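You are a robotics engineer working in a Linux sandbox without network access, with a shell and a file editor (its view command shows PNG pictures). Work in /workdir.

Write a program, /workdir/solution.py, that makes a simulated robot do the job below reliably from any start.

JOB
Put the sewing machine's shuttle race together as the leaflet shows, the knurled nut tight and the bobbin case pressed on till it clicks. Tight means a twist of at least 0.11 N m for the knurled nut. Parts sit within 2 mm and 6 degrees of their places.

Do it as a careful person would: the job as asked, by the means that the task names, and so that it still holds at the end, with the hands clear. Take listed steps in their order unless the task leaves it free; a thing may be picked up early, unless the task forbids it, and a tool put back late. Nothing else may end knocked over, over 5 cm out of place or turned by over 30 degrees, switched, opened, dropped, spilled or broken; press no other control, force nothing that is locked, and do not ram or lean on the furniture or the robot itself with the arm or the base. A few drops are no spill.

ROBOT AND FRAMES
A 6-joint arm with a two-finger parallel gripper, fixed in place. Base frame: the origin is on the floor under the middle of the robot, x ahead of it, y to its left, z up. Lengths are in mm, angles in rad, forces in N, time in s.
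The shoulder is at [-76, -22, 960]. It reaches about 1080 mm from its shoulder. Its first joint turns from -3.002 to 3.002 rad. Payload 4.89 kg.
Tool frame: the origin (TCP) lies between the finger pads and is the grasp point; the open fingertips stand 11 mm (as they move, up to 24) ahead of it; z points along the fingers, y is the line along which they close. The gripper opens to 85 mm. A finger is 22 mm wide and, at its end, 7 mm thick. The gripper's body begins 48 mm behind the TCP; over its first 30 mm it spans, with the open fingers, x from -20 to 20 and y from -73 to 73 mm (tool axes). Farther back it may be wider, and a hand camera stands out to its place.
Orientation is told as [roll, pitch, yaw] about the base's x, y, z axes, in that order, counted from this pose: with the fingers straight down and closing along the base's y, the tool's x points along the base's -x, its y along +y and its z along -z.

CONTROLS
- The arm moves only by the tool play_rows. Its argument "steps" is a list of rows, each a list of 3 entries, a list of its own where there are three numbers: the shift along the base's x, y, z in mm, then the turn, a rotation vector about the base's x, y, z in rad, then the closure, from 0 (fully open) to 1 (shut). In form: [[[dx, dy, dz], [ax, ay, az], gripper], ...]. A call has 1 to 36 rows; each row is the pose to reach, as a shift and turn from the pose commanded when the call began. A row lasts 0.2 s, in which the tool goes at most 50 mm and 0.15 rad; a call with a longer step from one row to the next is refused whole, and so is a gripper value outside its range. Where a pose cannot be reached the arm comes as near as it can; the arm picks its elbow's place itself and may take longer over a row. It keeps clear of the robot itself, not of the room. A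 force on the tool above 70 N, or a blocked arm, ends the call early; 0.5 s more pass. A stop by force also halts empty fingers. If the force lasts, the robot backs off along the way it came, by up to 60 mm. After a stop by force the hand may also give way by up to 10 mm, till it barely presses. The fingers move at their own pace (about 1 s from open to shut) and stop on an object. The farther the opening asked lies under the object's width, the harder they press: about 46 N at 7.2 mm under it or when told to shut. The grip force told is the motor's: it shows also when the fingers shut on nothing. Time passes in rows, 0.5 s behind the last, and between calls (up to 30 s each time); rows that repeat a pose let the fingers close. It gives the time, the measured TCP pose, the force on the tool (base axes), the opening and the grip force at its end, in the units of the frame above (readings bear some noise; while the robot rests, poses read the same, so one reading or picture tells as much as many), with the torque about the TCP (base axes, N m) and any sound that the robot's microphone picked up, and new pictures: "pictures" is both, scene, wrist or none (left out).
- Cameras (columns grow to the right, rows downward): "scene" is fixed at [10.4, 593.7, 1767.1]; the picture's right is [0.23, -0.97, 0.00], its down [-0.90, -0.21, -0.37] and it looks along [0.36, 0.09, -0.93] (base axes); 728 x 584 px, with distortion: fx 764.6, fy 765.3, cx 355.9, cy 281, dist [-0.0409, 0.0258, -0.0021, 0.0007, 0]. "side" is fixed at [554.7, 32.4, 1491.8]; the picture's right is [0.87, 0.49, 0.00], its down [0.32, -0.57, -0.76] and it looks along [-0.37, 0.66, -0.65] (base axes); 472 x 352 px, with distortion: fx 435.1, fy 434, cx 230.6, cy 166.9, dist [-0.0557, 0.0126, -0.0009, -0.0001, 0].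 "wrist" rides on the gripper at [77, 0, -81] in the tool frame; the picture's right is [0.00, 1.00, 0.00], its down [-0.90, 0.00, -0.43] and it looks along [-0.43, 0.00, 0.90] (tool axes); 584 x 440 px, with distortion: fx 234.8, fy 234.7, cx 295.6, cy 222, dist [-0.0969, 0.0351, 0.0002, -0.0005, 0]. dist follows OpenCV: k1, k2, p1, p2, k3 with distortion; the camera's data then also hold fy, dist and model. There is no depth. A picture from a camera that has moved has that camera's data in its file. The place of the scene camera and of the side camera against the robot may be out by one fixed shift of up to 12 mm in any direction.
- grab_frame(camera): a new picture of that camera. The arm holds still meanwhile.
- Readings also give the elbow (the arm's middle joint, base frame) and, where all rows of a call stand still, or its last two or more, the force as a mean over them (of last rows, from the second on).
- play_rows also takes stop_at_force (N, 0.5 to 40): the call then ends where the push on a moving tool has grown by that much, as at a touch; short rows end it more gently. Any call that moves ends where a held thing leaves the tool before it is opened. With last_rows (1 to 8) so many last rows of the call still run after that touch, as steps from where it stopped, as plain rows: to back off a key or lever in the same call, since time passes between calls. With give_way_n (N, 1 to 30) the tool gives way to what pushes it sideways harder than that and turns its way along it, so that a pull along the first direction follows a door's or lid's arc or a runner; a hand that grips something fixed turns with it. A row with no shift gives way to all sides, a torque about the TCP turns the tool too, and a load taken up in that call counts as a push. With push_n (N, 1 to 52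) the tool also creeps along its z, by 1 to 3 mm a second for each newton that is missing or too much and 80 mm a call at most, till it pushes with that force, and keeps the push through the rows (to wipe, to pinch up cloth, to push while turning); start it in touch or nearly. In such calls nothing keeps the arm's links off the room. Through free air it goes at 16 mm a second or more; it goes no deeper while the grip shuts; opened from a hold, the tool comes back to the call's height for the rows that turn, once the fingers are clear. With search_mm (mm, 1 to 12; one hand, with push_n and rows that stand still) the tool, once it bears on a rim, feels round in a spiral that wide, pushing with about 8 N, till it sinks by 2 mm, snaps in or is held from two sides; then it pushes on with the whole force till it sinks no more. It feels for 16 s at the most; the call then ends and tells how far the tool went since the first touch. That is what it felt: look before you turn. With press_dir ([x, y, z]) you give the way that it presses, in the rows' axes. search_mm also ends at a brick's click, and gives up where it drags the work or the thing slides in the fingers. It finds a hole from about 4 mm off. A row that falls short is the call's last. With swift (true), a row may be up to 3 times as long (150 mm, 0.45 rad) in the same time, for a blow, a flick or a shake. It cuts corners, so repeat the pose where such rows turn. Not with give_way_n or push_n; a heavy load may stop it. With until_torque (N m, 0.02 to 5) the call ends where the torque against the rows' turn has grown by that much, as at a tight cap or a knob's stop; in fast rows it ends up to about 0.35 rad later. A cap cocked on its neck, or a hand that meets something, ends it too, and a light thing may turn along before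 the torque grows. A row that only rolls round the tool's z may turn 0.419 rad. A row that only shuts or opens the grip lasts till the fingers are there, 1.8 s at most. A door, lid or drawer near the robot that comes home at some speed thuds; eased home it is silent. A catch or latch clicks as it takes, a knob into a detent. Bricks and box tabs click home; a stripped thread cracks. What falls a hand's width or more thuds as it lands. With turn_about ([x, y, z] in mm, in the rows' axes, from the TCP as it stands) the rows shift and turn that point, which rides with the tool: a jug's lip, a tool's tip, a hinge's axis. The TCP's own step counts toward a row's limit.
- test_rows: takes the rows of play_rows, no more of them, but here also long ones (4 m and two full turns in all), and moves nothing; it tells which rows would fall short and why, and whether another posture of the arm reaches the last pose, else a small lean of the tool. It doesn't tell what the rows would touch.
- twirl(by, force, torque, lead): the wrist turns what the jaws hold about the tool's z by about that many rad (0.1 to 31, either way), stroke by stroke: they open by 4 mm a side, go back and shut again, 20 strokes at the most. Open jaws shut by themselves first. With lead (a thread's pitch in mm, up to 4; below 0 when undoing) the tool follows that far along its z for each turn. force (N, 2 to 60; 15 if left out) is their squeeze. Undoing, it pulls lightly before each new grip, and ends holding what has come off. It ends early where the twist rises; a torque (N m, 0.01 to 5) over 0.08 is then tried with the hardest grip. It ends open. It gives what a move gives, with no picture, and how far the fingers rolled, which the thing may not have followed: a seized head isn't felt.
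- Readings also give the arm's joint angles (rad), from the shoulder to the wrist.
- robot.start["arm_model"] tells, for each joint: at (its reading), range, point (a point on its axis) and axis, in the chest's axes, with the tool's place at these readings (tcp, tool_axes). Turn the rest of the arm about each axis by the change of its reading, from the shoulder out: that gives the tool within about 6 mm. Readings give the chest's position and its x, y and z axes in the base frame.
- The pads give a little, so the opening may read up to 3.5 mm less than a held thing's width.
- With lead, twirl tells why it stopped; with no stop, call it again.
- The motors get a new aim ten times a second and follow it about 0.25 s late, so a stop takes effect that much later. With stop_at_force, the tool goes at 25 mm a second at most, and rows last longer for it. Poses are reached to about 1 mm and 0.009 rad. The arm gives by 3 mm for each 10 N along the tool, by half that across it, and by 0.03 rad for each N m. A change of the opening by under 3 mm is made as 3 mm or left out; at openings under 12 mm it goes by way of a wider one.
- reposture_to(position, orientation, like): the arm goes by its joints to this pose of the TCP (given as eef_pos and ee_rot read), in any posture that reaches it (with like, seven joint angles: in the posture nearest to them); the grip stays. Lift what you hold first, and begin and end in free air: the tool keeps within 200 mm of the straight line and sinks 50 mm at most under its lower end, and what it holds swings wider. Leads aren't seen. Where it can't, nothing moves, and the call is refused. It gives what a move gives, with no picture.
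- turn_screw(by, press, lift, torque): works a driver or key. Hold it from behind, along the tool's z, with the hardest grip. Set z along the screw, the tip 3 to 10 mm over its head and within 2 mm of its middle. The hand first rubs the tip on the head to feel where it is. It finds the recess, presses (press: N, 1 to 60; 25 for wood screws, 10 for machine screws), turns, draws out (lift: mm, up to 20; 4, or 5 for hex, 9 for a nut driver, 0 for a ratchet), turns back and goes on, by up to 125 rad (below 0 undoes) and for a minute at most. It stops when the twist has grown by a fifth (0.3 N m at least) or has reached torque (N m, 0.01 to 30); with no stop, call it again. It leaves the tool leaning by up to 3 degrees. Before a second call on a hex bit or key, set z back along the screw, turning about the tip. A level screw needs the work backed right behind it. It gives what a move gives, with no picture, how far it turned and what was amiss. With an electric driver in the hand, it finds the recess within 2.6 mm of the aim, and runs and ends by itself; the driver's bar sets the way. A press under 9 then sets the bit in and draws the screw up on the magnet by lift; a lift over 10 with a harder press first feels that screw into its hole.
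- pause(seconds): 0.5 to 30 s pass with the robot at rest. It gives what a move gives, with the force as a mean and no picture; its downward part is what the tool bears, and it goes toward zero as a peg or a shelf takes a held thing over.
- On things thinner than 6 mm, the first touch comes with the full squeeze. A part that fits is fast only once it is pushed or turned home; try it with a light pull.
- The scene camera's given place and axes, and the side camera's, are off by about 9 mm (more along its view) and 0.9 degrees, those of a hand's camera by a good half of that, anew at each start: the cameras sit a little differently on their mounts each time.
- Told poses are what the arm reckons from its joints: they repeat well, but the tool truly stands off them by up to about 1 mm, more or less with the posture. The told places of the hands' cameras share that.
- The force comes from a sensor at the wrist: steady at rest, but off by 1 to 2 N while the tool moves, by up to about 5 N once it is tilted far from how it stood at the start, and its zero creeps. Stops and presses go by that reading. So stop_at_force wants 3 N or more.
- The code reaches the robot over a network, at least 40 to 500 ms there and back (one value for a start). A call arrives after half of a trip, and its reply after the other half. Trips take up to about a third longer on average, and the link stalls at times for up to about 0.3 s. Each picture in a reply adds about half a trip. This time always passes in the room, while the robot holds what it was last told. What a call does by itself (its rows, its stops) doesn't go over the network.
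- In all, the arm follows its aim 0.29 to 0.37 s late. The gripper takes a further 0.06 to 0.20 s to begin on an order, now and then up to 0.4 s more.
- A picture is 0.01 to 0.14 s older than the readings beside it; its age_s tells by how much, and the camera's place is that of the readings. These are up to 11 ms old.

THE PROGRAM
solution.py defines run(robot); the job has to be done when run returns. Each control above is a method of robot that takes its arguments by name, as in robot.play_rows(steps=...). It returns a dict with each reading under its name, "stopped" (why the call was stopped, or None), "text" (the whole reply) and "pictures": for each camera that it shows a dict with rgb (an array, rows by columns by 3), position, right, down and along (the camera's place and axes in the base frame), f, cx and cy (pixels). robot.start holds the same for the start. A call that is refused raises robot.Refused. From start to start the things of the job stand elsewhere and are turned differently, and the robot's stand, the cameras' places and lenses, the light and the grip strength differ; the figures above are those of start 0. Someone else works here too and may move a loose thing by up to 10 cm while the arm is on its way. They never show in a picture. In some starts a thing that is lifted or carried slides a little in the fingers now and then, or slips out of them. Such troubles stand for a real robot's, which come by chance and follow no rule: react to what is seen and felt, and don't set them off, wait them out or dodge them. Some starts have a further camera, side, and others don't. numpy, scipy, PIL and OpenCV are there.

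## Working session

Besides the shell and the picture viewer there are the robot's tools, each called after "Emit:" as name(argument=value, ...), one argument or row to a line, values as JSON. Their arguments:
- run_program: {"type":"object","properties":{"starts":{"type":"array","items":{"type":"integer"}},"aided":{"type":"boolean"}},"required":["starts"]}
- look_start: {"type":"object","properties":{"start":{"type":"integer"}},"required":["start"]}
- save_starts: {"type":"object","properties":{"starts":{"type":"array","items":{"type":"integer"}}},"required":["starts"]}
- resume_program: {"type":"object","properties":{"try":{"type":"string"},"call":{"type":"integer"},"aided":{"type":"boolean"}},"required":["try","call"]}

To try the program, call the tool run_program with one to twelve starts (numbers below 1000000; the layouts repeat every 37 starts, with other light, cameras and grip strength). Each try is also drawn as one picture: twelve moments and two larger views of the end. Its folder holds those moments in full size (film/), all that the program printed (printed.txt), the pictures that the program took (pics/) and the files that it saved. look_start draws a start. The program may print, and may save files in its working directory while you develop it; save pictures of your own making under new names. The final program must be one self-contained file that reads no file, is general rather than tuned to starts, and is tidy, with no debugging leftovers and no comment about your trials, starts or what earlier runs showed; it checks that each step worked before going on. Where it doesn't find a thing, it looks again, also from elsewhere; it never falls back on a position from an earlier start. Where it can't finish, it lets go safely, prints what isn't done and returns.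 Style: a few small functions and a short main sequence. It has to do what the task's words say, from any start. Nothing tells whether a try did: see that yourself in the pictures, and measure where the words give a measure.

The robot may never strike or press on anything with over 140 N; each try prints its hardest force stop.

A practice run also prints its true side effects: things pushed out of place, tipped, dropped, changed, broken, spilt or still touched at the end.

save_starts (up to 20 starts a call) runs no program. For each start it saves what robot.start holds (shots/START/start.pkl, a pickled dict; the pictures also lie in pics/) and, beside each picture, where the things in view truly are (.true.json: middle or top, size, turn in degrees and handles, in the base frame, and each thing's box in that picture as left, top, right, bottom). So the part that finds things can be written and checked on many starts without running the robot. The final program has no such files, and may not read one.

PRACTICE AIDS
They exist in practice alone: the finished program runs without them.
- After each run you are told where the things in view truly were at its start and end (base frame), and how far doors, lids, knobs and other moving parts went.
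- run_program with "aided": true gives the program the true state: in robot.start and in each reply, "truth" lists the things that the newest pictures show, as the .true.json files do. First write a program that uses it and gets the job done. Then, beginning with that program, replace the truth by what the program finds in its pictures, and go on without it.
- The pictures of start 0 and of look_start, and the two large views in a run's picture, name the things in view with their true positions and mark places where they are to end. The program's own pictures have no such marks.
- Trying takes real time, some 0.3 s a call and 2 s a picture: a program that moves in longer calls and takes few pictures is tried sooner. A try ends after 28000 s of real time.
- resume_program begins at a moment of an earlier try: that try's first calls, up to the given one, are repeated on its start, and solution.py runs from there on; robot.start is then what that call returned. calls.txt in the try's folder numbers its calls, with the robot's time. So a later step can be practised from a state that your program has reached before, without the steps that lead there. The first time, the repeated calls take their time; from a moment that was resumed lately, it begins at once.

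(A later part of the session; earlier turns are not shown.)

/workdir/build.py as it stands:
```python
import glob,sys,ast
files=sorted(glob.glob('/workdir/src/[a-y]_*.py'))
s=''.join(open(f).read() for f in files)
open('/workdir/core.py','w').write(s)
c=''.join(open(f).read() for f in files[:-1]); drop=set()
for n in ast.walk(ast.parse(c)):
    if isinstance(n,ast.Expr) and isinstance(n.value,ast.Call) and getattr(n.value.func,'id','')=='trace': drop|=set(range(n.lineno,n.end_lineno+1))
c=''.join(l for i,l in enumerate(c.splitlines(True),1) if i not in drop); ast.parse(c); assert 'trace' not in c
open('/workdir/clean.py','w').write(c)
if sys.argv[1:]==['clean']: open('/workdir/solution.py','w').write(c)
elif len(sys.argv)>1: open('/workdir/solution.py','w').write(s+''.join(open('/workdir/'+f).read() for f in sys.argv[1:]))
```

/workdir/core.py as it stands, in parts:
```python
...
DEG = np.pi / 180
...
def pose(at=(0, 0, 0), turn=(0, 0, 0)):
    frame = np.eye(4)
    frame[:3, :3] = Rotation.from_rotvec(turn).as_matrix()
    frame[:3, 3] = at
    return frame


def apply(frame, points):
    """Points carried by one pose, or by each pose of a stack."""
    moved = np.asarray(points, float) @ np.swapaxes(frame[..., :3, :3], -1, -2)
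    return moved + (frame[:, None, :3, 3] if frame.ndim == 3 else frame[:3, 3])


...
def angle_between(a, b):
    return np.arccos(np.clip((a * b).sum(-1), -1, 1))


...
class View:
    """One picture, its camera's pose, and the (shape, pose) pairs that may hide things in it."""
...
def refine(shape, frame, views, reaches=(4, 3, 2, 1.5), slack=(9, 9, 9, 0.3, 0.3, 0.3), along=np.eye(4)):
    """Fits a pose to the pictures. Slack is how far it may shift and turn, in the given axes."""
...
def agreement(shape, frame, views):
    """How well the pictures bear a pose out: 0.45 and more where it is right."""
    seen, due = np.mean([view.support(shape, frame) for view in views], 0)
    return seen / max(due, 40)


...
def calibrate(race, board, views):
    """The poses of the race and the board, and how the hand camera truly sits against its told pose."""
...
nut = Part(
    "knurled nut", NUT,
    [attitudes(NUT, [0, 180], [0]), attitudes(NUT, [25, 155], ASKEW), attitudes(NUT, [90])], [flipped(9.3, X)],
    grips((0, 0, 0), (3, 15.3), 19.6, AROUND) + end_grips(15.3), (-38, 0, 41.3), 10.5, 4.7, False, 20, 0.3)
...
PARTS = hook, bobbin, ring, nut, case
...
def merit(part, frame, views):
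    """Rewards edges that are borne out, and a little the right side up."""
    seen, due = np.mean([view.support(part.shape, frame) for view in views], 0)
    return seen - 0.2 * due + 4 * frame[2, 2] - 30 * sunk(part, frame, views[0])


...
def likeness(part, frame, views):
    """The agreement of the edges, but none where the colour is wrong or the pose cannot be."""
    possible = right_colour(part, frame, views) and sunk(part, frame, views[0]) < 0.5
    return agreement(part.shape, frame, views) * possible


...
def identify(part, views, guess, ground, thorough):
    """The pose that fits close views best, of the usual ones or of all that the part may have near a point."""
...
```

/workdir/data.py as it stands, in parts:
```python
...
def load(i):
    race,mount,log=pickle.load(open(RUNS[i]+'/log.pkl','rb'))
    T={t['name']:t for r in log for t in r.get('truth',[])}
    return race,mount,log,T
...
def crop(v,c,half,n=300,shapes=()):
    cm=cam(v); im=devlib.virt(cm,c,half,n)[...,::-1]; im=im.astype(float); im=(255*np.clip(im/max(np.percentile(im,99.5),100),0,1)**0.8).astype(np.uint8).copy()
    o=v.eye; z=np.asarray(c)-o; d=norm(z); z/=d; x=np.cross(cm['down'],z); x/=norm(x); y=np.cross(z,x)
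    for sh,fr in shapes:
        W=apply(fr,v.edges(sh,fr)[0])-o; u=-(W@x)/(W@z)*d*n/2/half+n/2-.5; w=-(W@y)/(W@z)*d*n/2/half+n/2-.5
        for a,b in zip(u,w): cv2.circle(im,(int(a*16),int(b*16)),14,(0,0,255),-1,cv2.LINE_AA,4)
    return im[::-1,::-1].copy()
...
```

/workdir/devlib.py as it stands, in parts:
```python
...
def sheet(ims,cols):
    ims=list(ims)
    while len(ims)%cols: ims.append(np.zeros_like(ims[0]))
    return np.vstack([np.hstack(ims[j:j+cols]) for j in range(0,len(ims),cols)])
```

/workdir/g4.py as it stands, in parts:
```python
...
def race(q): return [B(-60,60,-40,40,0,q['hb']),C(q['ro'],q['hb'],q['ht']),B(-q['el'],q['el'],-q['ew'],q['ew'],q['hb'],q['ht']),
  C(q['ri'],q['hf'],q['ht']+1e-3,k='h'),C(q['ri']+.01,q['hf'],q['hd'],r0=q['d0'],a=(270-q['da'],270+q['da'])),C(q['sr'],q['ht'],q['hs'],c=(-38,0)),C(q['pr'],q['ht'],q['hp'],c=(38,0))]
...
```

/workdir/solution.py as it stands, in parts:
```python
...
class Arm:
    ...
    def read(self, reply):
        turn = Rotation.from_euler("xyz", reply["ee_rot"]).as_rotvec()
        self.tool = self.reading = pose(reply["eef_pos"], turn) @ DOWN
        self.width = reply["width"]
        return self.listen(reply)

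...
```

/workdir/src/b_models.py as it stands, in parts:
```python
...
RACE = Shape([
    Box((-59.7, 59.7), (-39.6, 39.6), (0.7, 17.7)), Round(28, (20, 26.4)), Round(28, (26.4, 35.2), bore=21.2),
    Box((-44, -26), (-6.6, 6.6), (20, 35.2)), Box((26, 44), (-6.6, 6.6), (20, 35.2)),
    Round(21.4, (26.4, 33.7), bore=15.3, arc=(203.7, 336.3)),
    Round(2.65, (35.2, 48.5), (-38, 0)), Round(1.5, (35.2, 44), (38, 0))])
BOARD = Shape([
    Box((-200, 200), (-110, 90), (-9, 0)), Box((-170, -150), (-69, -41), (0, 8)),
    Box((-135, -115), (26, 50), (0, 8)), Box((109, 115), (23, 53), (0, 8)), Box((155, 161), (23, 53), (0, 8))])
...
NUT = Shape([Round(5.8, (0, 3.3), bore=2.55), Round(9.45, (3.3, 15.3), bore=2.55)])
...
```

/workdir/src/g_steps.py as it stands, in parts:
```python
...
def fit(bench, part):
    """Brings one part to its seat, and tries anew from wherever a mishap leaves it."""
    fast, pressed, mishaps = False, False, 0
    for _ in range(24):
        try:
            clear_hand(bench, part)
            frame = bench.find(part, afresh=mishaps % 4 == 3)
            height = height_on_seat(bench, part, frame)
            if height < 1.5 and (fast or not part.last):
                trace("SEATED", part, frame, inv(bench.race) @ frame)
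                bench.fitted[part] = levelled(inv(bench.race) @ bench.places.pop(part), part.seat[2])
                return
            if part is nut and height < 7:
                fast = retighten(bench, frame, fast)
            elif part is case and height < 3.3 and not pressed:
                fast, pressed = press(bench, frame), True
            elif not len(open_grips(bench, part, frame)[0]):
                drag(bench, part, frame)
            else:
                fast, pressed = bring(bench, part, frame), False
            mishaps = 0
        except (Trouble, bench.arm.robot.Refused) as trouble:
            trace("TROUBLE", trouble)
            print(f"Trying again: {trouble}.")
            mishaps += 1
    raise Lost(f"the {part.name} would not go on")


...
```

View /workdir/runs/022_start1001/film.png

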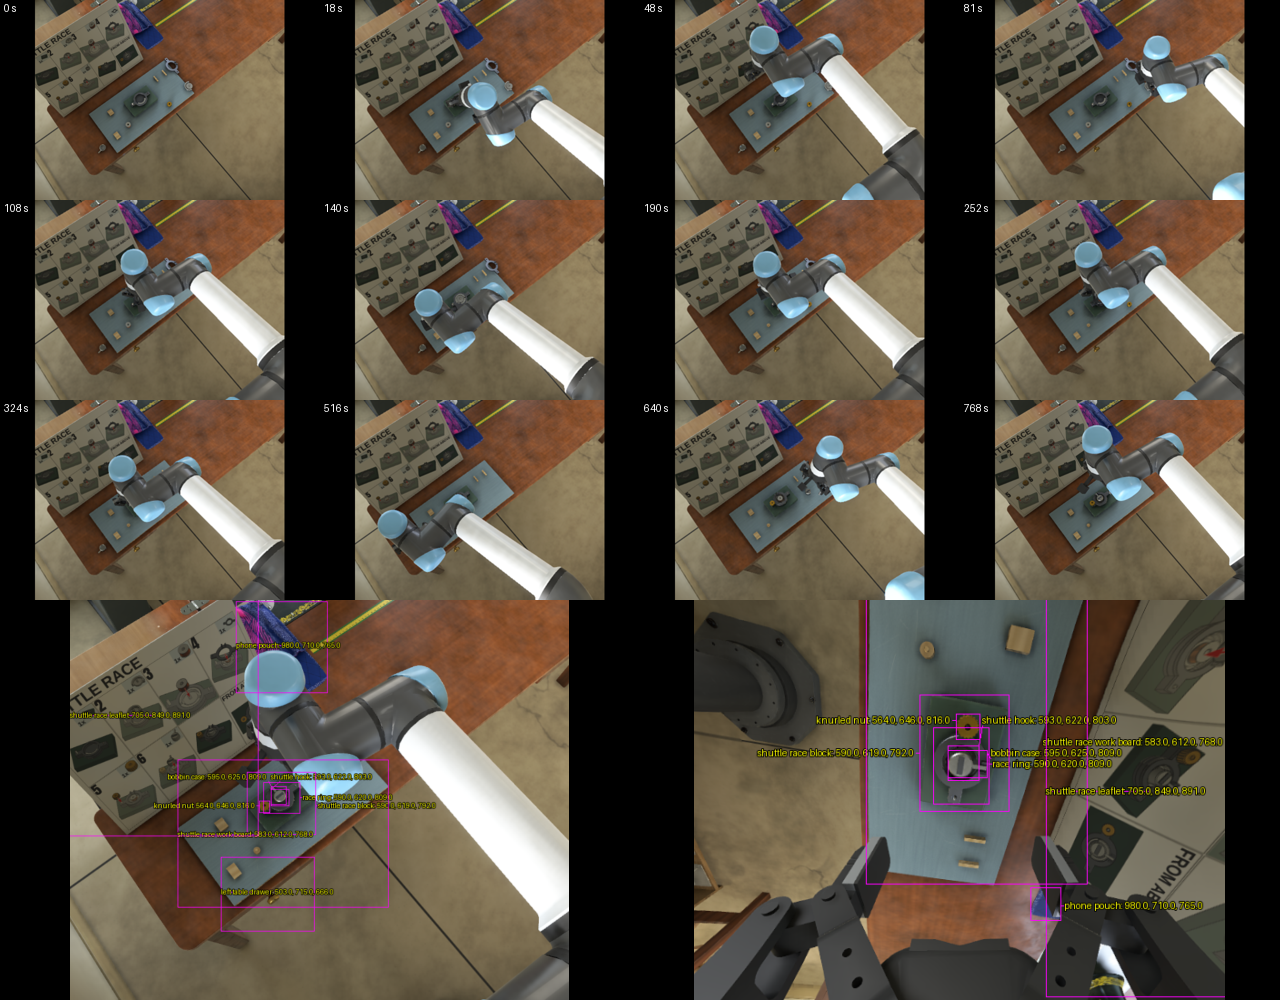

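```bash
cd /workdir && ls runs/022_start1001/pics | head -6; cat > t51.py <<'E'
import cv2,glob,numpy as np,sys
for d in sys.argv[1:]:
    F=sorted(glob.glob(d+'/film/*.png')); a=cv2.imread(F[0],0); sift=cv2.SIFT_create(); k0,d0=sift.detectAndCompute(a,None); out=[]
    for f in F[1:]:
        k,e=sift.detectAndCompute(cv2.imread(f,0),None)
        m=[x for x,y in cv2.BFMatcher().knnMatch(d0,e,k=2) if x.distance<0.6*y.distance]
        v=np.array([np.subtract(k[x.trainIdx].pt,k0[x.queryIdx].pt) for x in m]); n=np.hypot(*v.T); mv=(n>0.9)&(n<15)
        out.append('%s:%d%s'%(f.split('_')[-1][:-4],100*mv.mean(),'(%.1f)'%np.median(n[mv]) if mv.mean()>.2 else ''))
    print(d[5:],*out)
E
python3 t51.py runs/022_* runs/020_start129 runs/021_start144; sed -n 144,200p runs/022_start1002/calls.txt | awk '{printf "%s:%s:%s ",$1,$2,substr($4,1,2)}'
```

```text
000_scene.json
000_scene.png
000_side.json
000_side.png
000_wrist.json
000_wrist.png
022_start1000 19s:5 46s:7 81s:5 114s:4 147s:5 181s:6 241s:7 305s:5 470s:7 564s:3 688s:0
022_start1001 18s:3 48s:7 81s:6 108s:4 140s:2 190s:3 252s:4 324s:5 516s:2 640s:4 768s:2
022_start1002 20s:5 69s:1 105s:6 150s:4 191s:5 277s:6 393s:5 718s:6 948s:4 1239s:3 1308s:1
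022_start1003 17s:3 50s:3 104s:4 139s:5 184s:4 240s:5 303s:4 378s:5 605s:5 749s:4 920s:1
022_start1004 18s:6 46s:11 95s:6 134s:9 171s:7 235s:8 314s:6 398s:5 557s:7 777s:6 936s:1
022_start1005 17s:6 50s:8 81s:5 112s:7 149s:5 190s:6 244s:6 307s:6 451s:9 570s:3 698s:0
022_start1006 19s:9 44s:11 93s:9 127s:9 169s:8 214s:8 274s:10 349s:9 465s:7 695s:6 817s:0
022_start1007 18s:4 81s:6 111s:5 148s:5 195s:4 305s:5 389s:4 500s:4 622s:3 954s:4 1119s:0
022_start1008 17s:8 40s:14 88s:11 122s:8 155s:8 187s:10 241s:12 300s:10 465s:5 560s:5 666s:0
022_start1009 20s:10 69s:9 102s:15 154s:7 204s:11 293s:7 363s:10 512s:7 641s:10 929s:9 1003s:4
022_start1010 18s:10 51s:8 86s:9 121s:8 162s:7 232s:8 309s:7 382s:7 477s:7 681s:10 844s:0
022_start1011 20s:5 66s:8 92s:6 121s:7 178s:7 239s:5 338s:6 419s:6 522s:6 826s:7 909s:1
020_start129 19s:5 53s:5 91s:6 120s:6 156s:6 194s:3 249s:6 317s:6 401s:6 615s:5 751s:1
021_start144 19s:8 59s:8 96s:9 139s:12 176s:5 256s:9 337s:7 422s:8 523s:7 782s:7 949s:2
144:392.6:tw 145:454.8:tw 146:491.4:tw 147:493.1:pl 148:495.2:pl 149:498.5:pl 150:498.6:gr 151:503.0:pl 152:503.1:gr 153:507.5:pl 154:507.6:gr 155:514.7:pl 156:515.9:pl 157:520.5:pl 158:521.5:pl 159:521.6:gr 160:523.4:pl 161:525.3:pl 162:525.4:gr 163:593.6:tw 164:657.2:tw 165:718.3:tw 166:720.0:pl 167:721.5:pl 168:722.4:pl 169:725.1:pl 170:726.6:pl 171:728.4:pl 172:730.5:pl 173:735.0:pl 174:735.1:gr 175:739.5:pl 176:739.6:gr 177:744.0:pl 178:744.1:gr 179:751.6:pl 180:756.2:pl 181:756.2:gr 182:758.1:pl 183:760.0:pl 184:760.0:gr 185:761.6:pl 186:762.8:pl 187:764.3:pl 188:764.5:gr 189:765.9:pl 190:766.0:gr 191:767.0:pl 192:767.0:gr 193:770.8:pl 194:836.4:tw 195:900.4:tw 196:935.3:tw 197:937.0:pl 198:939.1:pl 199:943.3:pl 200:943.4:gr 
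```

```bash
cd /workdir && python3 - <<'E'
import glob,json
for s in (2,18,33):
    for f in glob.glob(f'shots/{s}/**/*.true.json',recursive=True)[:3]:
        j=json.load(open(f)); j=j if isinstance(j,list) else j.get('things',j)
        print(s,[ (t.get('centre') or t.get('middle'),t.get('yaw')) for t in j if 'leaflet' in t['name']])
E
ls runs/022_start1002/pics | grep png | sed -n '1,12p;54,68p' | tr '\n' ' '; echo; head -c 500 runs/022_start1002/pics/$(ls runs/022_start1002/pics | grep wrist.json | sed -n 3p) | tr -d ' \n'; echo; head -154 runs/022_start1002/calls.txt | grep -c grab_frame; head -14 runs/022_start1002/calls.txt | tr '\n' ';'; grep -h "SEATED knurled" runs/01[89]*/log.txt runs/02[01]*/log.txt | sed 's/.*nut @(\S* \S* \(\S*\) .*/\1/' | sort -n | tr '\n' ' '
```

```text
2 []
2 []
2 []
18 []
18 []
18 []
33 []
33 []
33 []
000_scene.png 000_side.png 000_wrist.png 001_scene.png 005_wrist.png 008_wrist.png 012_wrist.png 015_wrist.png 017_wrist.png 020_wrist.png 023_wrist.png 026_wrist.png 169_wrist.png 171_wrist.png 173_wrist.png 185_wrist.png 187_wrist.png 189_wrist.png 195_wrist.png 198_wrist.png 213_wrist.png 215_wrist.png 217_wrist.png 221_wrist.png 224_wrist.png 228_wrist.png 230_wrist.png 
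{"position":[431.2,762.7,924.5],"right":[0.573,0.8195,-0.0019],"down":[0.7392,-0.5159,0.433],"along":[0.3538,-0.2496,-0.9013],"f":234.8,"cx":295.6,"cy":222.0,"fy":234.7,"dist":[-0.0969,0.0351,0.0002,-0.0005,0],"model":"radial","age_s":0.035}
56
1 0.1 s grab_frame;2 7.9 s play_rows;3 8.8 s play_rows;4 8.8 s grab_frame;5 14.5 s play_rows;6 14.6 s grab_frame;7 19.8 s play_rows;8 22.2 s play_rows;9 22.2 s grab_frame;10 25.7 s play_rows;11 25.7 s grab_frame;12 30.2 s play_rows;13 30.2 s grab_frame;14 35.9 s play_rows;40.4 41.4 41.4 41.6 41.6 41.7 41.7 41.7 41.7 41.7 41.7 41.8 41.8 41.8 41.8 41.8 41.8 41.8 41.9 41.9 41.9 41.9 41.9 41.9 42.0 42.0 42.0 42.0 42.0 42.0 42.0 42.0 42.1 42.1 42.1 42.1 42.2 42.2 42.2 42.2 42.3 42.4 42.4 42.4 42.5 42.6 42.8 
```

```bash
cd /workdir && cat > t52.py <<'E'
from data import *
import json,re
d='runs/022_start1002/'
F=sorted(glob.glob(d+'pics/*_wrist.png'))[1:]
calls=[int(l.split()[0]) for l in open(d+'calls.txt') if 'grab_frame' in l][1:]
def pic(f):
    j=json.load(open(f[:-3]+'json')); j['rgb']=cv2.imread(f)[...,::-1]; return j
print(len(F),len(calls)); by=dict(zip(calls,F))
views=[View(pic(f)) for f in F[:5]]
g=pose((484,725,766.6),-45*DEG*Z); race,board,mount=calibrate(g,g,views)
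q=np.mean([agreement(RACE,race,[v]) for v in views[1:]]); print(race[:3,3],q)
for ks in ((150,152,154),[k for k in calls if k>196][:3]):
    sc=[(RACE,race)]+[(p.shape,race@pose(p.seat)) for p in PARTS[:3]]+[(BOARD,board)]
    vs=[View(pic(by[k]),mount,sc,np.clip(q/.53,.65,1.1)) for k in ks]
    f=identify(nut,vs,race@pose(nut.seat),apply(race,(-38,0,28)),False); o=inv(race)@f
    print(ks,o[:3,3].round(2),angle_between(o[:3,2],Z)/DEG,likeness(nut,f,vs))
E
OMP_NUM_THREADS=1 python3 t52.py
```

```text
107 107
[484.36384059 725.5881728  767.60308269] 0.4383906654952448
(150, 152, 154) [-38.15  -0.25  43.53] 1.4787793334710982e-06 0.4439914723543064
[200, 202, 204] [-37.65  -0.12  41.92] 0.0 0.4924728264022881
```

```bash
cd /workdir && cat >> t52.py <<'E'
ims=[]
for ks in ((150,152,154),(200,202,204)):
    vs=[View(pic(by[k]),mount,sc,np.clip(q/.53,.65,1.1)) for k in ks]
    print([ '%.1f:%.0f'%(z,merit(nut,refine(NUT,race@pose((-38,0,z)),vs,(2,1.5),(2,2,0,0,0,0)),vs)) for z in np.arange(40,45.1,.5)])
    ims+=[crop(v,apply(race,(-38,0,49)),26,330,[(NUT,race@pose((-38,-.2,41.9)))]) for v in vs]
cv2.imwrite('v/a.png',sheet(ims,3))
E
OMP_NUM_THREADS=1 python3 t52.py | tail -2
```

```text
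['40.0:38', '40.5:43', '41.0:41', '41.5:43', '42.0:43', '42.5:47', '43.0:51', '43.5:52', '44.0:46', '44.5:37', '45.0:29']
['40.0:31', '40.5:44', '41.0:53', '41.5:57', '42.0:58', '42.5:57', '43.0:47', '43.5:33', '44.0:24', '44.5:16', '45.0:11']
```

View /workdir/v/a.png

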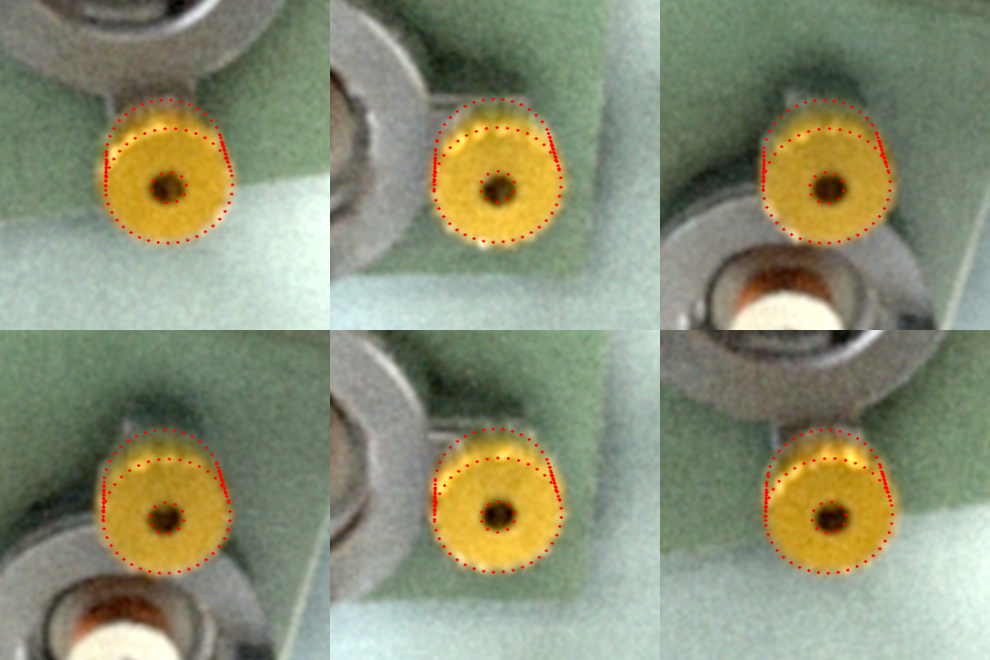

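```bash
cd /workdir && cp solution.py solution_v1_12of12.txt && python3 - <<'E'
p='src/g_steps.py'; s=open(p).read()
a="            if height < 1.5 and (fast or not part.last):\n"
assert s.count(a)==1
open(p,'w').write(s.replace(a,"            if height < (2.8 if part is nut else 1.5) and (fast or not part.last):\n"))
E
python3 build.py clean && diff solution_v1_12of12.txt solution.py; md5sum solution.py
```

```text
1176c1176
<             if height < 1.5 and (fast or not part.last):
---
>             if height < (2.8 if part is nut else 1.5) and (fast or not part.last):
c05362b092b59900643b55708aa96d12  solution.py
```

Emit:
run_program(
  starts=[1012,1013,1014,1015,1016,1017,1018,1019,1020,1021,1022,1023],
)

```text
start 1012: the program ran to its end; ended at 759 s after 228 calls; force stops 0; side effects: none; picture: runs/023_start1012/film.png
truly, at the start (base frame, mm): shuttle hook middle [232.0, 807.0, 768.0], turned 127.0 degrees; orange bobbin middle [272.0, 654.0, 781.0], turned -45.0 degrees; race ring middle [489.0, 518.0, 778.0], turned -85.0 degrees; knurled nut middle [335.0, 515.0, 775.0], turned 126.0 degrees; bobbin case middle [311.0, 713.0, 779.0], turned -142.0 degrees; shuttle race block middle [378.0, 619.0, 792.0], turned -45.0 degrees; shuttle race work board middle [371.0, 612.0, 768.0], turned -45.0 degrees
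truly, at the end (base frame, mm): shuttle hook middle [382.0, 621.0, 803.0], turned -47.0 degrees; orange bobbin middle [380.0, 619.0, 806.0], turned -45.0 degrees; race ring middle [379.0, 619.0, 809.0], turned -46.0 degrees; knurled nut middle [352.0, 646.0, 816.0], turned 104.0 degrees; bobbin case middle [384.0, 624.0, 809.0], turned -45.0 degrees; shuttle race block middle [379.0, 619.0, 792.0], turned -45.0 degrees; shuttle race work board middle [371.0, 612.0, 768.0], turned -45.0 degrees; shuttle race leaflet middle [488.0, 856.0, 891.0], turned -45.0 degrees; left table drawer middle [291.0, 715.0, 666.0], slid to 0.0 (shut 0.0, open 240.0); phone pouch middle [768.0, 710.0, 765.0], its own corners [[631.0, 623.0, 759.0], [698.0, 557.0, 759.0], [894.0, 744.0, 761.0], [815.0, 849.0, 764.0]], 100% lying open
truly, parts that move: left table drawer slides from 0 (shut) to 240 (open) mm: 0 at the start, 0 to 0 on the way, 0 at the end; table leaf turns from 0 (shut) to 119 (open) degrees: -0 at the start, -0 to -0 on the way, -0 at the end; needle bar slides from -3 (shut) to 29 (open) mm: 29 at the start, 29 to 29 on the way, 29 at the end
The shuttle race is together.

start 1013: the program ran to its end; ended at 768 s after 247 calls; force stops 0; side effects: none; picture: runs/023_start1013/film.png
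truly, at the start (base frame, mm): shuttle hook middle [898.0, 319.0, 768.0], turned 2.0 degrees; orange bobbin middle [855.0, 170.0, 781.0], turned -90.0 degrees; race ring middle [945.0, -143.0, 771.0], turned 126.0 degrees; knurled nut middle [836.0, 59.0, 775.0], turned -21.0 degrees; bobbin case middle [807.0, 253.0, 776.0], turned -108.0 degrees
truly, at the end (base frame, mm): shuttle hook middle [909.0, 70.0, 803.0], turned -90.0 degrees; orange bobbin middle [905.0, 69.0, 806.0], turned -88.0 degrees; race ring middle [906.0, 70.0, 809.0], turned -90.0 degrees; knurled nut middle [905.0, 108.0, 816.0], turned -33.0 degrees; bobbin case middle [912.0, 70.0, 809.0], turned -89.0 degrees; shuttle race block middle [905.0, 70.0, 792.0], turned -90.0 degrees; shuttle race work board middle [895.0, 70.0, 768.0], turned -90.0 degrees; shuttle race leaflet middle [1150.0, 160.0, 891.0], turned -90.0 degrees; left table drawer middle [911.0, 200.0, 666.0], slid to 0.0 (shut 0.0, open 240.0)
truly, parts that move: left table drawer slides from 0 (shut) to 240 (open) mm: 0 at the start, 0 to 0 on the way, 0 at the end; table leaf turns from 0 (shut) to 119 (open) degrees: -0 at the start, -0 to -0 on the way, -0 at the end; needle bar slides from -3 (shut) to 29 (open) mm: 29 at the start, 29 to 29 on the way, 29 at the end; thread tension dial turns from -120 (shut) to 120 (open) degrees: 0 at the start, 0 to 0 on the way, 0 at the end; slide plate slides from 0 (shut) to 52 (open) mm: 0 at the start, 0 to 0 on the way, 0 at the end; presser foot slides from 0 (shut) to 10 (open) mm: 1 at the start, 1 to 1 on the way, 1 at the end; thread take-up lever slides from -35 (shut) to 12 (open) mm: -35 at the start, -35 to -35 on the way, -35 at the end; stitch length lever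 turns from 30 (shut) to -28 (open) degrees: 22 at the start, 22 to 22 on the way, 22 at the end
The shuttle race is together.

start 1014: the program ran to its end; ended at 779 s after 258 calls; force stops 0; side effects: none; picture: runs/023_start1014/film.png
truly, at the start (base frame, mm): shuttle hook middle [937.0, -21.0, 782.0], turned -157.0 degrees; orange bobbin middle [855.0, 220.0, 781.0], turned -90.0 degrees; race ring middle [1000.0, 126.0, 772.0], turned -90.0 degrees; knurled nut middle [870.0, -93.0, 767.0], turned 1.0 degrees; bobbin case middle [844.0, -4.0, 776.0], turned 76.0 degrees
truly, at the end (base frame, mm): shuttle hook middle [909.0, 120.0, 803.0], turned -89.0 degrees; orange bobbin middle [906.0, 120.0, 806.0], turned -90.0 degrees; race ring middle [905.0, 120.0, 809.0], turned -90.0 degrees; knurled nut middle [905.0, 158.0, 816.0], turned -84.0 degrees; bobbin case middle [912.0, 120.0, 809.0], turned -92.0 degrees; shuttle race block middle [905.0, 120.0, 792.0], turned -90.0 degrees; shuttle race work board middle [895.0, 120.0, 768.0], turned -90.0 degrees; shuttle race leaflet middle [1150.0, 210.0, 891.0], turned -90.0 degrees; left table drawer middle [911.0, 250.0, 666.0], slid to 0.0 (shut 0.0, open 240.0); phone pouch middle [1245.0, -91.0, 765.0], its own corners [[1087.0, -56.0, 759.0], [1087.0, -150.0, 759.0], [1358.0, -157.0, 761.0], [1377.0, -26.0, 764.0]], 100% lying open
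truly, parts that move: left table drawer slides from 0 (shut) to 240 (open) mm: 0 at the start, 0 to 0 on the way, 0 at the end; table leaf turns from 0 (shut) to 119 (open) degrees: -0 at the start, -0 to -0 on the way, -0 at the end; needle bar slides from -3 (shut) to 29 (open) mm: 29 at the start, 29 to 29 on the way, 29 at the end; thread tension dial turns from -120 (shut) to 120 (open) degrees: 0 at the start, 0 to 0 on the way, 0 at the end; slide plate slides from 0 (shut) to 52 (open) mm: 0 at the start, 0 to 0 on the way, 0 at the end; presser foot slides from 0 (shut) to 10 (open) mm: 1 at the start, 1 to 1 on the way, 1 at the end; stitch length lever turns from 30 (shut) to -28 (open) degrees: 22 at the start, 22 to 22 on the way, 22 at the end
The shuttle race is together.

start 1015: the program ran to its end; ended at 738 s after 211 calls; force stops 0; side effects: none; picture: runs/023_start1015/film.png
truly, at the start (base frame, mm): shuttle hook middle [439.0, 679.0, 777.0], turned -30.0 degrees; orange bobbin middle [343.0, 583.0, 781.0], turned -45.0 degrees; race ring middle [650.0, 493.0, 771.0], turned 16.0 degrees; knurled nut middle [620.0, 369.0, 766.0], turned 79.0 degrees; bobbin case middle [318.0, 654.0, 776.0], turned 43.0 degrees
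truly, at the end (base frame, mm): shuttle hook middle [452.0, 551.0, 803.0], turned -45.0 degrees; orange bobbin middle [450.0, 549.0, 806.0], turned -46.0 degrees; race ring middle [449.0, 549.0, 809.0], turned -45.0 degrees; knurled nut middle [422.0, 575.0, 816.0], turned 77.0 degrees; bobbin case middle [454.0, 554.0, 809.0], turned -45.0 degrees; shuttle race block middle [449.0, 548.0, 792.0], turned -45.0 degrees; shuttle race work board middle [442.0, 541.0, 768.0], turned -45.0 degrees; shuttle race leaflet middle [558.0, 785.0, 891.0], turned -45.0 degrees; left table drawer middle [361.0, 645.0, 666.0], slid to 0.0 (shut 0.0, open 240.0)
truly, parts that move: left table drawer slides from 0 (shut) to 240 (open) mm: 0 at the start, 0 to 0 on the way, 0 at the end; table leaf turns from 0 (shut) to 119 (open) degrees: -0 at the start, -0 to -0 on the way, -0 at the end; thread take-up lever slides from -35 (shut) to 12 (open) mm: -35 at the start, -35 to -35 on the way, -35 at the end; needle bar slides from -3 (shut) to 29 (open) mm: 29 at the start, 29 to 29 on the way, 29 at the end; thread tension dial turns from -120 (shut) to 120 (open) degrees: 0 at the start, 0 to 0 on the way, 0 at the end; foot pressure screw turns from -180 (shut) to 180 (open) degrees: 0 at the start, 0 to 0 on the way, 0 at the end; presser foot slides from 0 (shut) to 10 (open) mm: 1 at the start, 1 to 1 on the way, 1 at the end; slide plate slides from 0 (shut) to 52 (open) mm: 0 at the start, 0 to 0 on the way, 0 at the end
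The shuttle race is together.

start 1016: the program ran to its end; ended at 927 s after 271 calls; force stops 0; side effects: none; picture: runs/023_start1016/film.png
truly, at the start (base frame, mm): shuttle hook middle [400.0, 626.0, 777.0], turned -98.0 degrees; orange bobbin middle [378.0, 689.0, 781.0], turned -45.0 degrees; race ring middle [612.0, 670.0, 770.0], turned -41.0 degrees; knurled nut middle [533.0, 468.0, 775.0], turned 177.0 degrees; bobbin case middle [407.0, 795.0, 777.0], turned 21.0 degrees; shuttle race block middle [484.0, 654.0, 792.0], turned -45.0 degrees; shuttle race work board middle [477.0, 647.0, 768.0], turned -45.0 degrees
truly, at the end (base frame, mm): shuttle hook middle [487.0, 658.0, 803.0], turned -44.0 degrees; orange bobbin middle [485.0, 655.0, 806.0], turned -45.0 degrees; race ring middle [485.0, 654.0, 809.0], turned -45.0 degrees; knurled nut middle [457.0, 681.0, 816.0], turned 167.0 degrees; bobbin case middle [489.0, 660.0, 809.0], turned -44.0 degrees; shuttle race block middle [484.0, 654.0, 792.0], turned -45.0 degrees; shuttle race work board middle [477.0, 647.0, 768.0], turned -45.0 degrees; shuttle race leaflet middle [594.0, 891.0, 891.0], turned -45.0 degrees; left table drawer middle [397.0, 750.0, 666.0], slid to 0.0 (shut 0.0, open 240.0)
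truly, parts that move: left table drawer slides from 0 (shut) to 240 (open) mm: 0 at the start, 0 to 0 on the way, 0 at the end; table leaf turns from 0 (shut) to 119 (open) degrees: -0 at the start, -0 to -0 on the way, -0 at the end; needle bar slides from -3 (shut) to 29 (open) mm: 29 at the start, 29 to 29 on the way, 29 at the end; presser foot slides from 0 (shut) to 10 (open) mm: 1 at the start, 1 to 1 on the way, 1 at the end; thread tension dial turns from -120 (shut) to 120 (open) degrees: 0 at the start, 0 to 0 on the way, 0 at the end; stitch length lever turns from 30 (shut) to -28 (open) degrees: 22 at the start, 22 to 22 on the way, 22 at the end
Trying again: the race ring slipped out.
The shuttle race is together.

start 1017: the program ran to its end; ended at 731 s after 230 calls; force stops 0; side effects: none; picture: runs/023_start1017/film.png
truly, at the start (base frame, mm): shuttle hook middle [441.0, 888.0, 777.0], turned -68.0 degrees; orange bobbin middle [414.0, 725.0, 781.0], turned -45.0 degrees; race ring middle [689.0, 649.0, 773.0], turned -64.0 degrees; knurled nut middle [577.0, 530.0, 775.0], turned -11.0 degrees; bobbin case middle [467.0, 612.0, 776.0], turned -70.0 degrees
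truly, at the end (base frame, mm): shuttle hook middle [524.0, 693.0, 803.0], turned -45.0 degrees; orange bobbin middle [521.0, 691.0, 806.0], turned -47.0 degrees; race ring middle [520.0, 690.0, 809.0], turned -46.0 degrees; knurled nut middle [494.0, 717.0, 816.0], turned -38.0 degrees; bobbin case middle [526.0, 695.0, 809.0], turned -44.0 degrees; shuttle race block middle [521.0, 690.0, 792.0], turned -45.0 degrees; shuttle race work board middle [513.0, 683.0, 768.0], turned -45.0 degrees; shuttle race leaflet middle [632.0, 922.0, 891.0], turned -44.0 degrees; left table drawer middle [432.0, 786.0, 666.0], slid to 0.0 (shut 0.0, open 240.0); phone pouch middle [909.0, 781.0, 765.0], its own corners [[773.0, 694.0, 759.0], [839.0, 627.0, 759.0], [1036.0, 814.0, 761.0], [957.0, 920.0, 764.0]], 100% lying open
truly, parts that move: left table drawer slides from 0 (shut) to 240 (open) mm: 0 at the start, 0 to 0 on the way, 0 at the end; table leaf turns from 0 (shut) to 119 (open) degrees: -0 at the start, -0 to -0 on the way, -0 at the end; needle bar slides from -3 (shut) to 29 (open) mm: 29 at the start, 29 to 29 on the way, 29 at the end; thread tension dial turns from -120 (shut) to 120 (open) degrees: 0 at the start, 0 to 0 on the way, 0 at the end; presser foot slides from 0 (shut) to 10 (open) mm: 1 at the start, 1 to 1 on the way, 1 at the end
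The shuttle race is together.

start 1018: the program ran to its end; ended at 688 s after 230 calls; force stops 0; side effects: none; picture: runs/023_start1018/film.png
truly, at the start (base frame, mm): shuttle hook middle [969.0, 56.0, 783.0], turned -71.0 degrees; orange bobbin middle [855.0, 270.0, 781.0], turned -90.0 degrees; race ring middle [860.0, 24.0, 773.0], turned 130.0 degrees; knurled nut middle [805.0, 287.0, 775.0], turned -11.0 degrees; bobbin case middle [827.0, 225.0, 776.0], turned -43.0 degrees
truly, at the end (base frame, mm): shuttle hook middle [910.0, 170.0, 803.0], turned -87.0 degrees; orange bobbin middle [906.0, 170.0, 806.0], turned -90.0 degrees; race ring middle [905.0, 170.0, 809.0], turned -90.0 degrees; knurled nut middle [905.0, 208.0, 816.0], turned -22.0 degrees; bobbin case middle [913.0, 170.0, 809.0], turned -90.0 degrees; shuttle race block middle [905.0, 170.0, 792.0], turned -90.0 degrees; shuttle race work board middle [895.0, 170.0, 768.0], turned -90.0 degrees; shuttle race leaflet middle [1150.0, 260.0, 891.0], turned -90.0 degrees; left table drawer middle [911.0, 300.0, 666.0], slid to 0.0 (shut 0.0, open 240.0); phone pouch middle [1245.0, -41.0, 765.0], its own corners [[1087.0, -6.0, 759.0], [1087.0, -100.0, 759.0], [1358.0, -107.0, 761.0], [1377.0, 24.0, 764.0]], 100% lying open
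truly, parts that move: left table drawer slides from 0 (shut) to 240 (open) mm: 0 at the start, 0 to 0 on the way, 0 at the end; table leaf turns from 0 (shut) to 119 (open) degrees: -0 at the start, -0 to -0 on the way, -0 at the end; thread take-up lever slides from -35 (shut) to 12 (open) mm: -35 at the start, -35 to -35 on the way, -35 at the end; needle bar slides from -3 (shut) to 29 (open) mm: 29 at the start, 29 to 29 on the way, 29 at the end; thread tension dial turns from -120 (shut) to 120 (open) degrees: 0 at the start, 0 to 0 on the way, 0 at the end; foot pressure screw turns from -180 (shut) to 180 (open) degrees: 0 at the start, 0 to 0 on the way, 0 at the end; slide plate slides from 0 (shut) to 52 (open) mm: 0 at the start, 0 to 0 on the way, 0 at the end; presser foot slides from 0 (shut) to 10 (open) mm: 1 at the start, 1 to 1 on the way, 1 at the end
The shuttle race is together.

start 1019: the program ran to its end; ended at 691 s after 214 calls; force stops 0; side effects: none; picture: runs/023_start1019/film.png
truly, at the start (base frame, mm): shuttle hook middle [368.0, 772.0, 777.0], turned -2.0 degrees; orange bobbin middle [378.0, 689.0, 781.0], turned -45.0 degrees; race ring middle [604.0, 533.0, 777.0], turned 155.0 degrees; knurled nut middle [700.0, 519.0, 766.0], turned -141.0 degrees; bobbin case middle [296.0, 724.0, 776.0], turned 152.0 degrees; shuttle race block middle [484.0, 654.0, 792.0], turned -45.0 degrees; shuttle race work board middle [477.0, 647.0, 768.0], turned -45.0 degrees
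truly, at the end (base frame, mm): shuttle hook middle [487.0, 658.0, 803.0], turned -44.0 degrees; orange bobbin middle [484.0, 655.0, 806.0], turned -46.0 degrees; race ring middle [485.0, 655.0, 809.0], turned -46.0 degrees; knurled nut middle [458.0, 681.0, 816.0], turned -151.0 degrees; bobbin case middle [489.0, 660.0, 809.0], turned -46.0 degrees; shuttle race block middle [485.0, 654.0, 792.0], turned -45.0 degrees; shuttle race work board middle [477.0, 647.0, 768.0], turned -45.0 degrees; shuttle race leaflet middle [594.0, 891.0, 891.0], turned -45.0 degrees; left table drawer middle [397.0, 750.0, 666.0], slid to 0.0 (shut 0.0, open 240.0); phone pouch middle [874.0, 745.0, 765.0], its own corners [[737.0, 659.0, 759.0], [804.0, 592.0, 759.0], [1000.0, 779.0, 761.0], [921.0, 885.0, 764.0]], 100% lying open
truly, parts that move: left table drawer slides from 0 (shut) to 240 (open) mm: 0 at the start, 0 to 0 on the way, 0 at the end; table leaf turns from 0 (shut) to 119 (open) degrees: -0 at the start, -0 to -0 on the way, -0 at the end; thread take-up lever slides from -35 (shut) to 12 (open) mm: -35 at the start, -35 to -35 on the way, -35 at the end; needle bar slides from -3 (shut) to 29 (open) mm: 29 at the start, 29 to 29 on the way, 29 at the end; thread tension dial turns from -120 (shut) to 120 (open) degrees: 0 at the start, 0 to 0 on the way, 0 at the end; presser foot slides from 0 (shut) to 10 (open) mm: 1 at the start, 1 to 1 on the way, 1 at the end; slide plate slides from 0 (shut) to 52 (open) mm: 0 at the start, 0 to 0 on the way, 0 at the end
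The shuttle race is together.

start 1020: the program ran to its end; ended at 690 s after 211 calls; force stops 0; side effects: none; picture: runs/023_start1020/film.png
truly, at the start (base frame, mm): shuttle hook middle [532.0, 785.0, 777.0], turned -113.0 degrees; orange bobbin middle [449.0, 689.0, 781.0], turned -45.0 degrees; race ring middle [640.0, 556.0, 777.0], turned 86.0 degrees; knurled nut middle [770.0, 497.0, 766.0], turned 42.0 degrees; bobbin case middle [412.0, 838.0, 767.0], turned 82.0 degrees
truly, at the end (base frame, mm): shuttle hook middle [558.0, 657.0, 803.0], turned -48.0 degrees; orange bobbin middle [555.0, 655.0, 806.0], turned -44.0 degrees; race ring middle [555.0, 654.0, 809.0], turned -45.0 degrees; knurled nut middle [528.0, 681.0, 816.0], turned 37.0 degrees; bobbin case middle [560.0, 660.0, 809.0], turned -44.0 degrees; shuttle race block middle [555.0, 654.0, 792.0], turned -45.0 degrees; shuttle race work board middle [548.0, 647.0, 768.0], turned -45.0 degrees; shuttle race leaflet middle [664.0, 891.0, 891.0], turned -45.0 degrees; left table drawer middle [468.0, 750.0, 666.0], slid to 0.0 (shut 0.0, open 240.0); phone pouch middle [945.0, 745.0, 765.0], its own corners [[808.0, 659.0, 759.0], [875.0, 592.0, 759.0], [1071.0, 779.0, 761.0], [992.0, 885.0, 764.0]], 100% lying open
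truly, parts that move: left table drawer slides from 0 (shut) to 240 (open) mm: 0 at the start, 0 to 0 on the way, 0 at the end; table leaf turns from 0 (shut) to 119 (open) degrees: -0 at the start, -0 to -0 on the way, -0 at the end; thread take-up lever slides from -35 (shut) to 12 (open) mm: -35 at the start, -35 to -35 on the way, -35 at the end; needle bar slides from -3 (shut) to 29 (open) mm: 29 at the start, 29 to 29 on the way, 29 at the end; thread tension dial turns from -120 (shut) to 120 (open) degrees: 0 at the start, 0 to 0 on the way, 0 at the end; foot pressure screw turns from -180 (shut) to 180 (open) degrees: 0 at the start, 0 to 0 on the way, 0 at the end; slide plate slides from 0 (shut) to 52 (open) mm: 0 at the start, 0 to 0 on the way, 0 at the end; presser foot slides from 0 (shut) to 10 (open) mm: 1 at the start, 1 to 1 on the way, 1 at the end
The shuttle race is together.

start 1021: the program ran to its end; ended at 894 s after 280 calls; force stops 0; side effects: none; picture: runs/023_start1021/film.png
truly, at the start (base frame, mm): shuttle hook middle [515.0, 619.0, 782.0], turned 64.0 degrees; orange bobbin middle [308.0, 689.0, 781.0], turned -45.0 degrees; race ring middle [550.0, 471.0, 769.0], turned -165.0 degrees; knurled nut middle [323.0, 834.0, 775.0], turned -53.0 degrees; bobbin case middle [557.0, 668.0, 767.0], turned -44.0 degrees; shuttle race block middle [414.0, 654.0, 792.0], turned -45.0 degrees; shuttle race work board middle [407.0, 647.0, 768.0], turned -45.0 degrees
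truly, at the end (base frame, mm): shuttle hook middle [417.0, 657.0, 803.0], turned -41.0 degrees; orange bobbin middle [415.0, 654.0, 806.0], turned -46.0 degrees; race ring middle [414.0, 654.0, 809.0], turned -45.0 degrees; knurled nut middle [387.0, 681.0, 816.0], turned -74.0 degrees; bobbin case middle [420.0, 659.0, 809.0], turned -44.0 degrees; shuttle race block middle [414.0, 654.0, 792.0], turned -45.0 degrees; shuttle race work board middle [407.0, 647.0, 768.0], turned -45.0 degrees; shuttle race leaflet middle [523.0, 891.0, 891.0], turned -45.0 degrees; left table drawer middle [326.0, 750.0, 666.0], slid to 0.0 (shut 0.0, open 240.0); phone pouch middle [803.0, 745.0, 765.0], its own corners [[667.0, 659.0, 759.0], [733.0, 592.0, 759.0], [930.0, 779.0, 761.0], [850.0, 885.0, 764.0]], 100% lying open
truly, parts that move: left table drawer slides from 0 (shut) to 240 (open) mm: 0 at the start, 0 to 0 on the way, 0 at the end; table leaf turns from 0 (shut) to 119 (open) degrees: -0 at the start, -0 to -0 on the way, -0 at the end; stitch length lever turns from 30 (shut) to -28 (open) degrees: 22 at the start, 22 to 22 on the way, 22 at the end; thread tension dial turns from -120 (shut) to 120 (open) degrees: 0 at the start, 0 to 0 on the way, 0 at the end; needle bar slides from -3 (shut) to 29 (open) mm: 29 at the start, 29 to 29 on the way, 29 at the end; presser foot slides from 0 (shut) to 10 (open) mm: 1 at the start, 1 to 1 on the way, 1 at the end
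The shuttle race is together.

start 1022: the program ran to its end; ended at 736 s after 240 calls; force stops 0; side effects: none; picture: runs/023_start1022/film.png
truly, at the start (base frame, mm): shuttle hook middle [368.0, 916.0, 773.0], turned 152.0 degrees; orange bobbin middle [308.0, 760.0, 781.0], turned -45.0 degrees; race ring middle [566.0, 645.0, 778.0], turned 83.0 degrees; knurled nut middle [455.0, 538.0, 775.0], turned 110.0 degrees; bobbin case middle [218.0, 848.0, 767.0], turned -143.0 degrees
truly, at the end (base frame, mm): shuttle hook middle [416.0, 727.0, 803.0], turned -43.0 degrees; orange bobbin middle [414.0, 725.0, 806.0], turned -45.0 degrees; race ring middle [414.0, 724.0, 809.0], turned -45.0 degrees; knurled nut middle [387.0, 752.0, 816.0], turned 99.0 degrees; bobbin case middle [419.0, 729.0, 809.0], turned -44.0 degrees; shuttle race block middle [414.0, 725.0, 792.0], turned -45.0 degrees; shuttle race work board middle [407.0, 718.0, 768.0], turned -45.0 degrees; shuttle race leaflet middle [523.0, 962.0, 891.0], turned -45.0 degrees; left table drawer middle [326.0, 821.0, 666.0], slid to 0.0 (shut 0.0, open 240.0)
truly, parts that move: left table drawer slides from 0 (shut) to 240 (open) mm: 0 at the start, 0 to 0 on the way, 0 at the end; table leaf turns from 0 (shut) to 119 (open) degrees: -0 at the start, -0 to -0 on the way, -0 at the end; thread take-up lever slides from -35 (shut) to 12 (open) mm: -35 at the start, -35 to -35 on the way, -35 at the end; needle bar slides from -3 (shut) to 29 (open) mm: 29 at the start, 29 to 29 on the way, 29 at the end; thread tension dial turns from -120 (shut) to 120 (open) degrees: 0 at the start, 0 to 0 on the way, 0 at the end; foot pressure screw turns from -180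 (shut) to 180 (open) degrees: 0 at the start, 0 to 0 on the way, 0 at the end; presser foot slides from 0 (shut) to 10 (open) mm: 1 at the start, 1 to 1 on the way, 1 at the end; slide plate slides from 0 (shut) to 52 (open) mm: 0 at the start, 0 to 0 on the way, 0 at the end
The shuttle race is together.

start 1023: the program ran to its end; ended at 799 s after 268 calls; force stops 0; side effects: none; picture: runs/023_start1023/film.png
truly, at the start (base frame, mm): shuttle hook middle [209.0, 717.0, 768.0], turned 82.0 degrees; orange bobbin middle [308.0, 619.0, 781.0], turned -45.0 degrees; race ring middle [528.0, 417.0, 773.0], turned 93.0 degrees; knurled nut middle [489.0, 633.0, 775.0], turned -58.0 degrees; bobbin case middle [402.0, 787.0, 767.0], turned -136.0 degrees
truly, at the end (base frame, mm): shuttle hook middle [417.0, 587.0, 803.0], turned -45.0 degrees; orange bobbin middle [414.0, 584.0, 806.0], turned -62.0 degrees; race ring middle [413.0, 584.0, 809.0], turned -45.0 degrees; knurled nut middle [387.0, 610.0, 816.0], turned -76.0 degrees; bobbin case middle [419.0, 589.0, 809.0], turned -44.0 degrees; shuttle race block middle [414.0, 584.0, 792.0], turned -45.0 degrees; shuttle race work board middle [407.0, 576.0, 768.0], turned -45.0 degrees; shuttle race leaflet middle [524.0, 821.0, 891.0], turned -45.0 degrees; left table drawer middle [326.0, 680.0, 666.0], slid to 0.0 (shut 0.0, open 240.0); phone pouch middle [803.0, 675.0, 765.0], its own corners [[667.0, 588.0, 759.0], [733.0, 521.0, 759.0], [930.0, 708.0, 761.0], [850.0, 814.0, 764.0]], 100% lying open
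truly, parts that move: left table drawer slides from 0 (shut) to 240 (open) mm: 0 at the start, 0 to 0 on the way, 0 at the end; table leaf turns from 0 (shut) to 119 (open) degrees: -0 at the start, -0 to -0 on the way, -0 at the end; thread take-up lever slides from -35 (shut) to 12 (open) mm: -35 at the start, -35 to -35 on the way, -35 at the end; needle bar slides from -3 (shut) to 29 (open) mm: 29 at the start, 29 to 29 on the way, 29 at the end; thread tension dial turns from -120 (shut) to 120 (open) degrees: 0 at the start, 0 to 0 on the way, 0 at the end; presser foot slides from 0 (shut) to 10 (open) mm: 1 at the start, 1 to 1 on the way, 1 at the end; slide plate slides from 0 (shut) to 52 (open) mm: 0 at the start, 0 to 0 on the way, 0 at the end
Trying again: the knurled nut has slid in the fingers.
The shuttle race is together.
```

```bash
cd /workdir && md5sum solution.py runs/023_start1012/solution.py && cat > t53.py <<'E'
import cv2,glob,numpy as np,sys
ims=[]
for d in sorted(glob.glob('runs/%s_*'%sys.argv[1])):
    f=sorted(glob.glob(d+'/pics/*_wrist.png'))[-2]; im=cv2.resize(cv2.imread(f)[95:275,196:396],(300,270),interpolation=cv2.INTER_CUBIC)
    cv2.putText(im,d.split('start')[-1],(4,18),0,0.6,(0,255,255),2); ims.append(im)
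cv2.imwrite('v/a.png',np.vstack([np.hstack(ims[i:i+4]) for i in range(0,12,4)]))
E
python3 t53.py 023; for d in runs/023_*; do echo -n "$(grep -c twirl $d/calls.txt) "; done
```

```text
c05362b092b59900643b55708aa96d12  solution.py
c05362b092b59900643b55708aa96d12  runs/023_start1012/solution.py
3 3 3 3 3 3 3 3 3 3 3 3 
```

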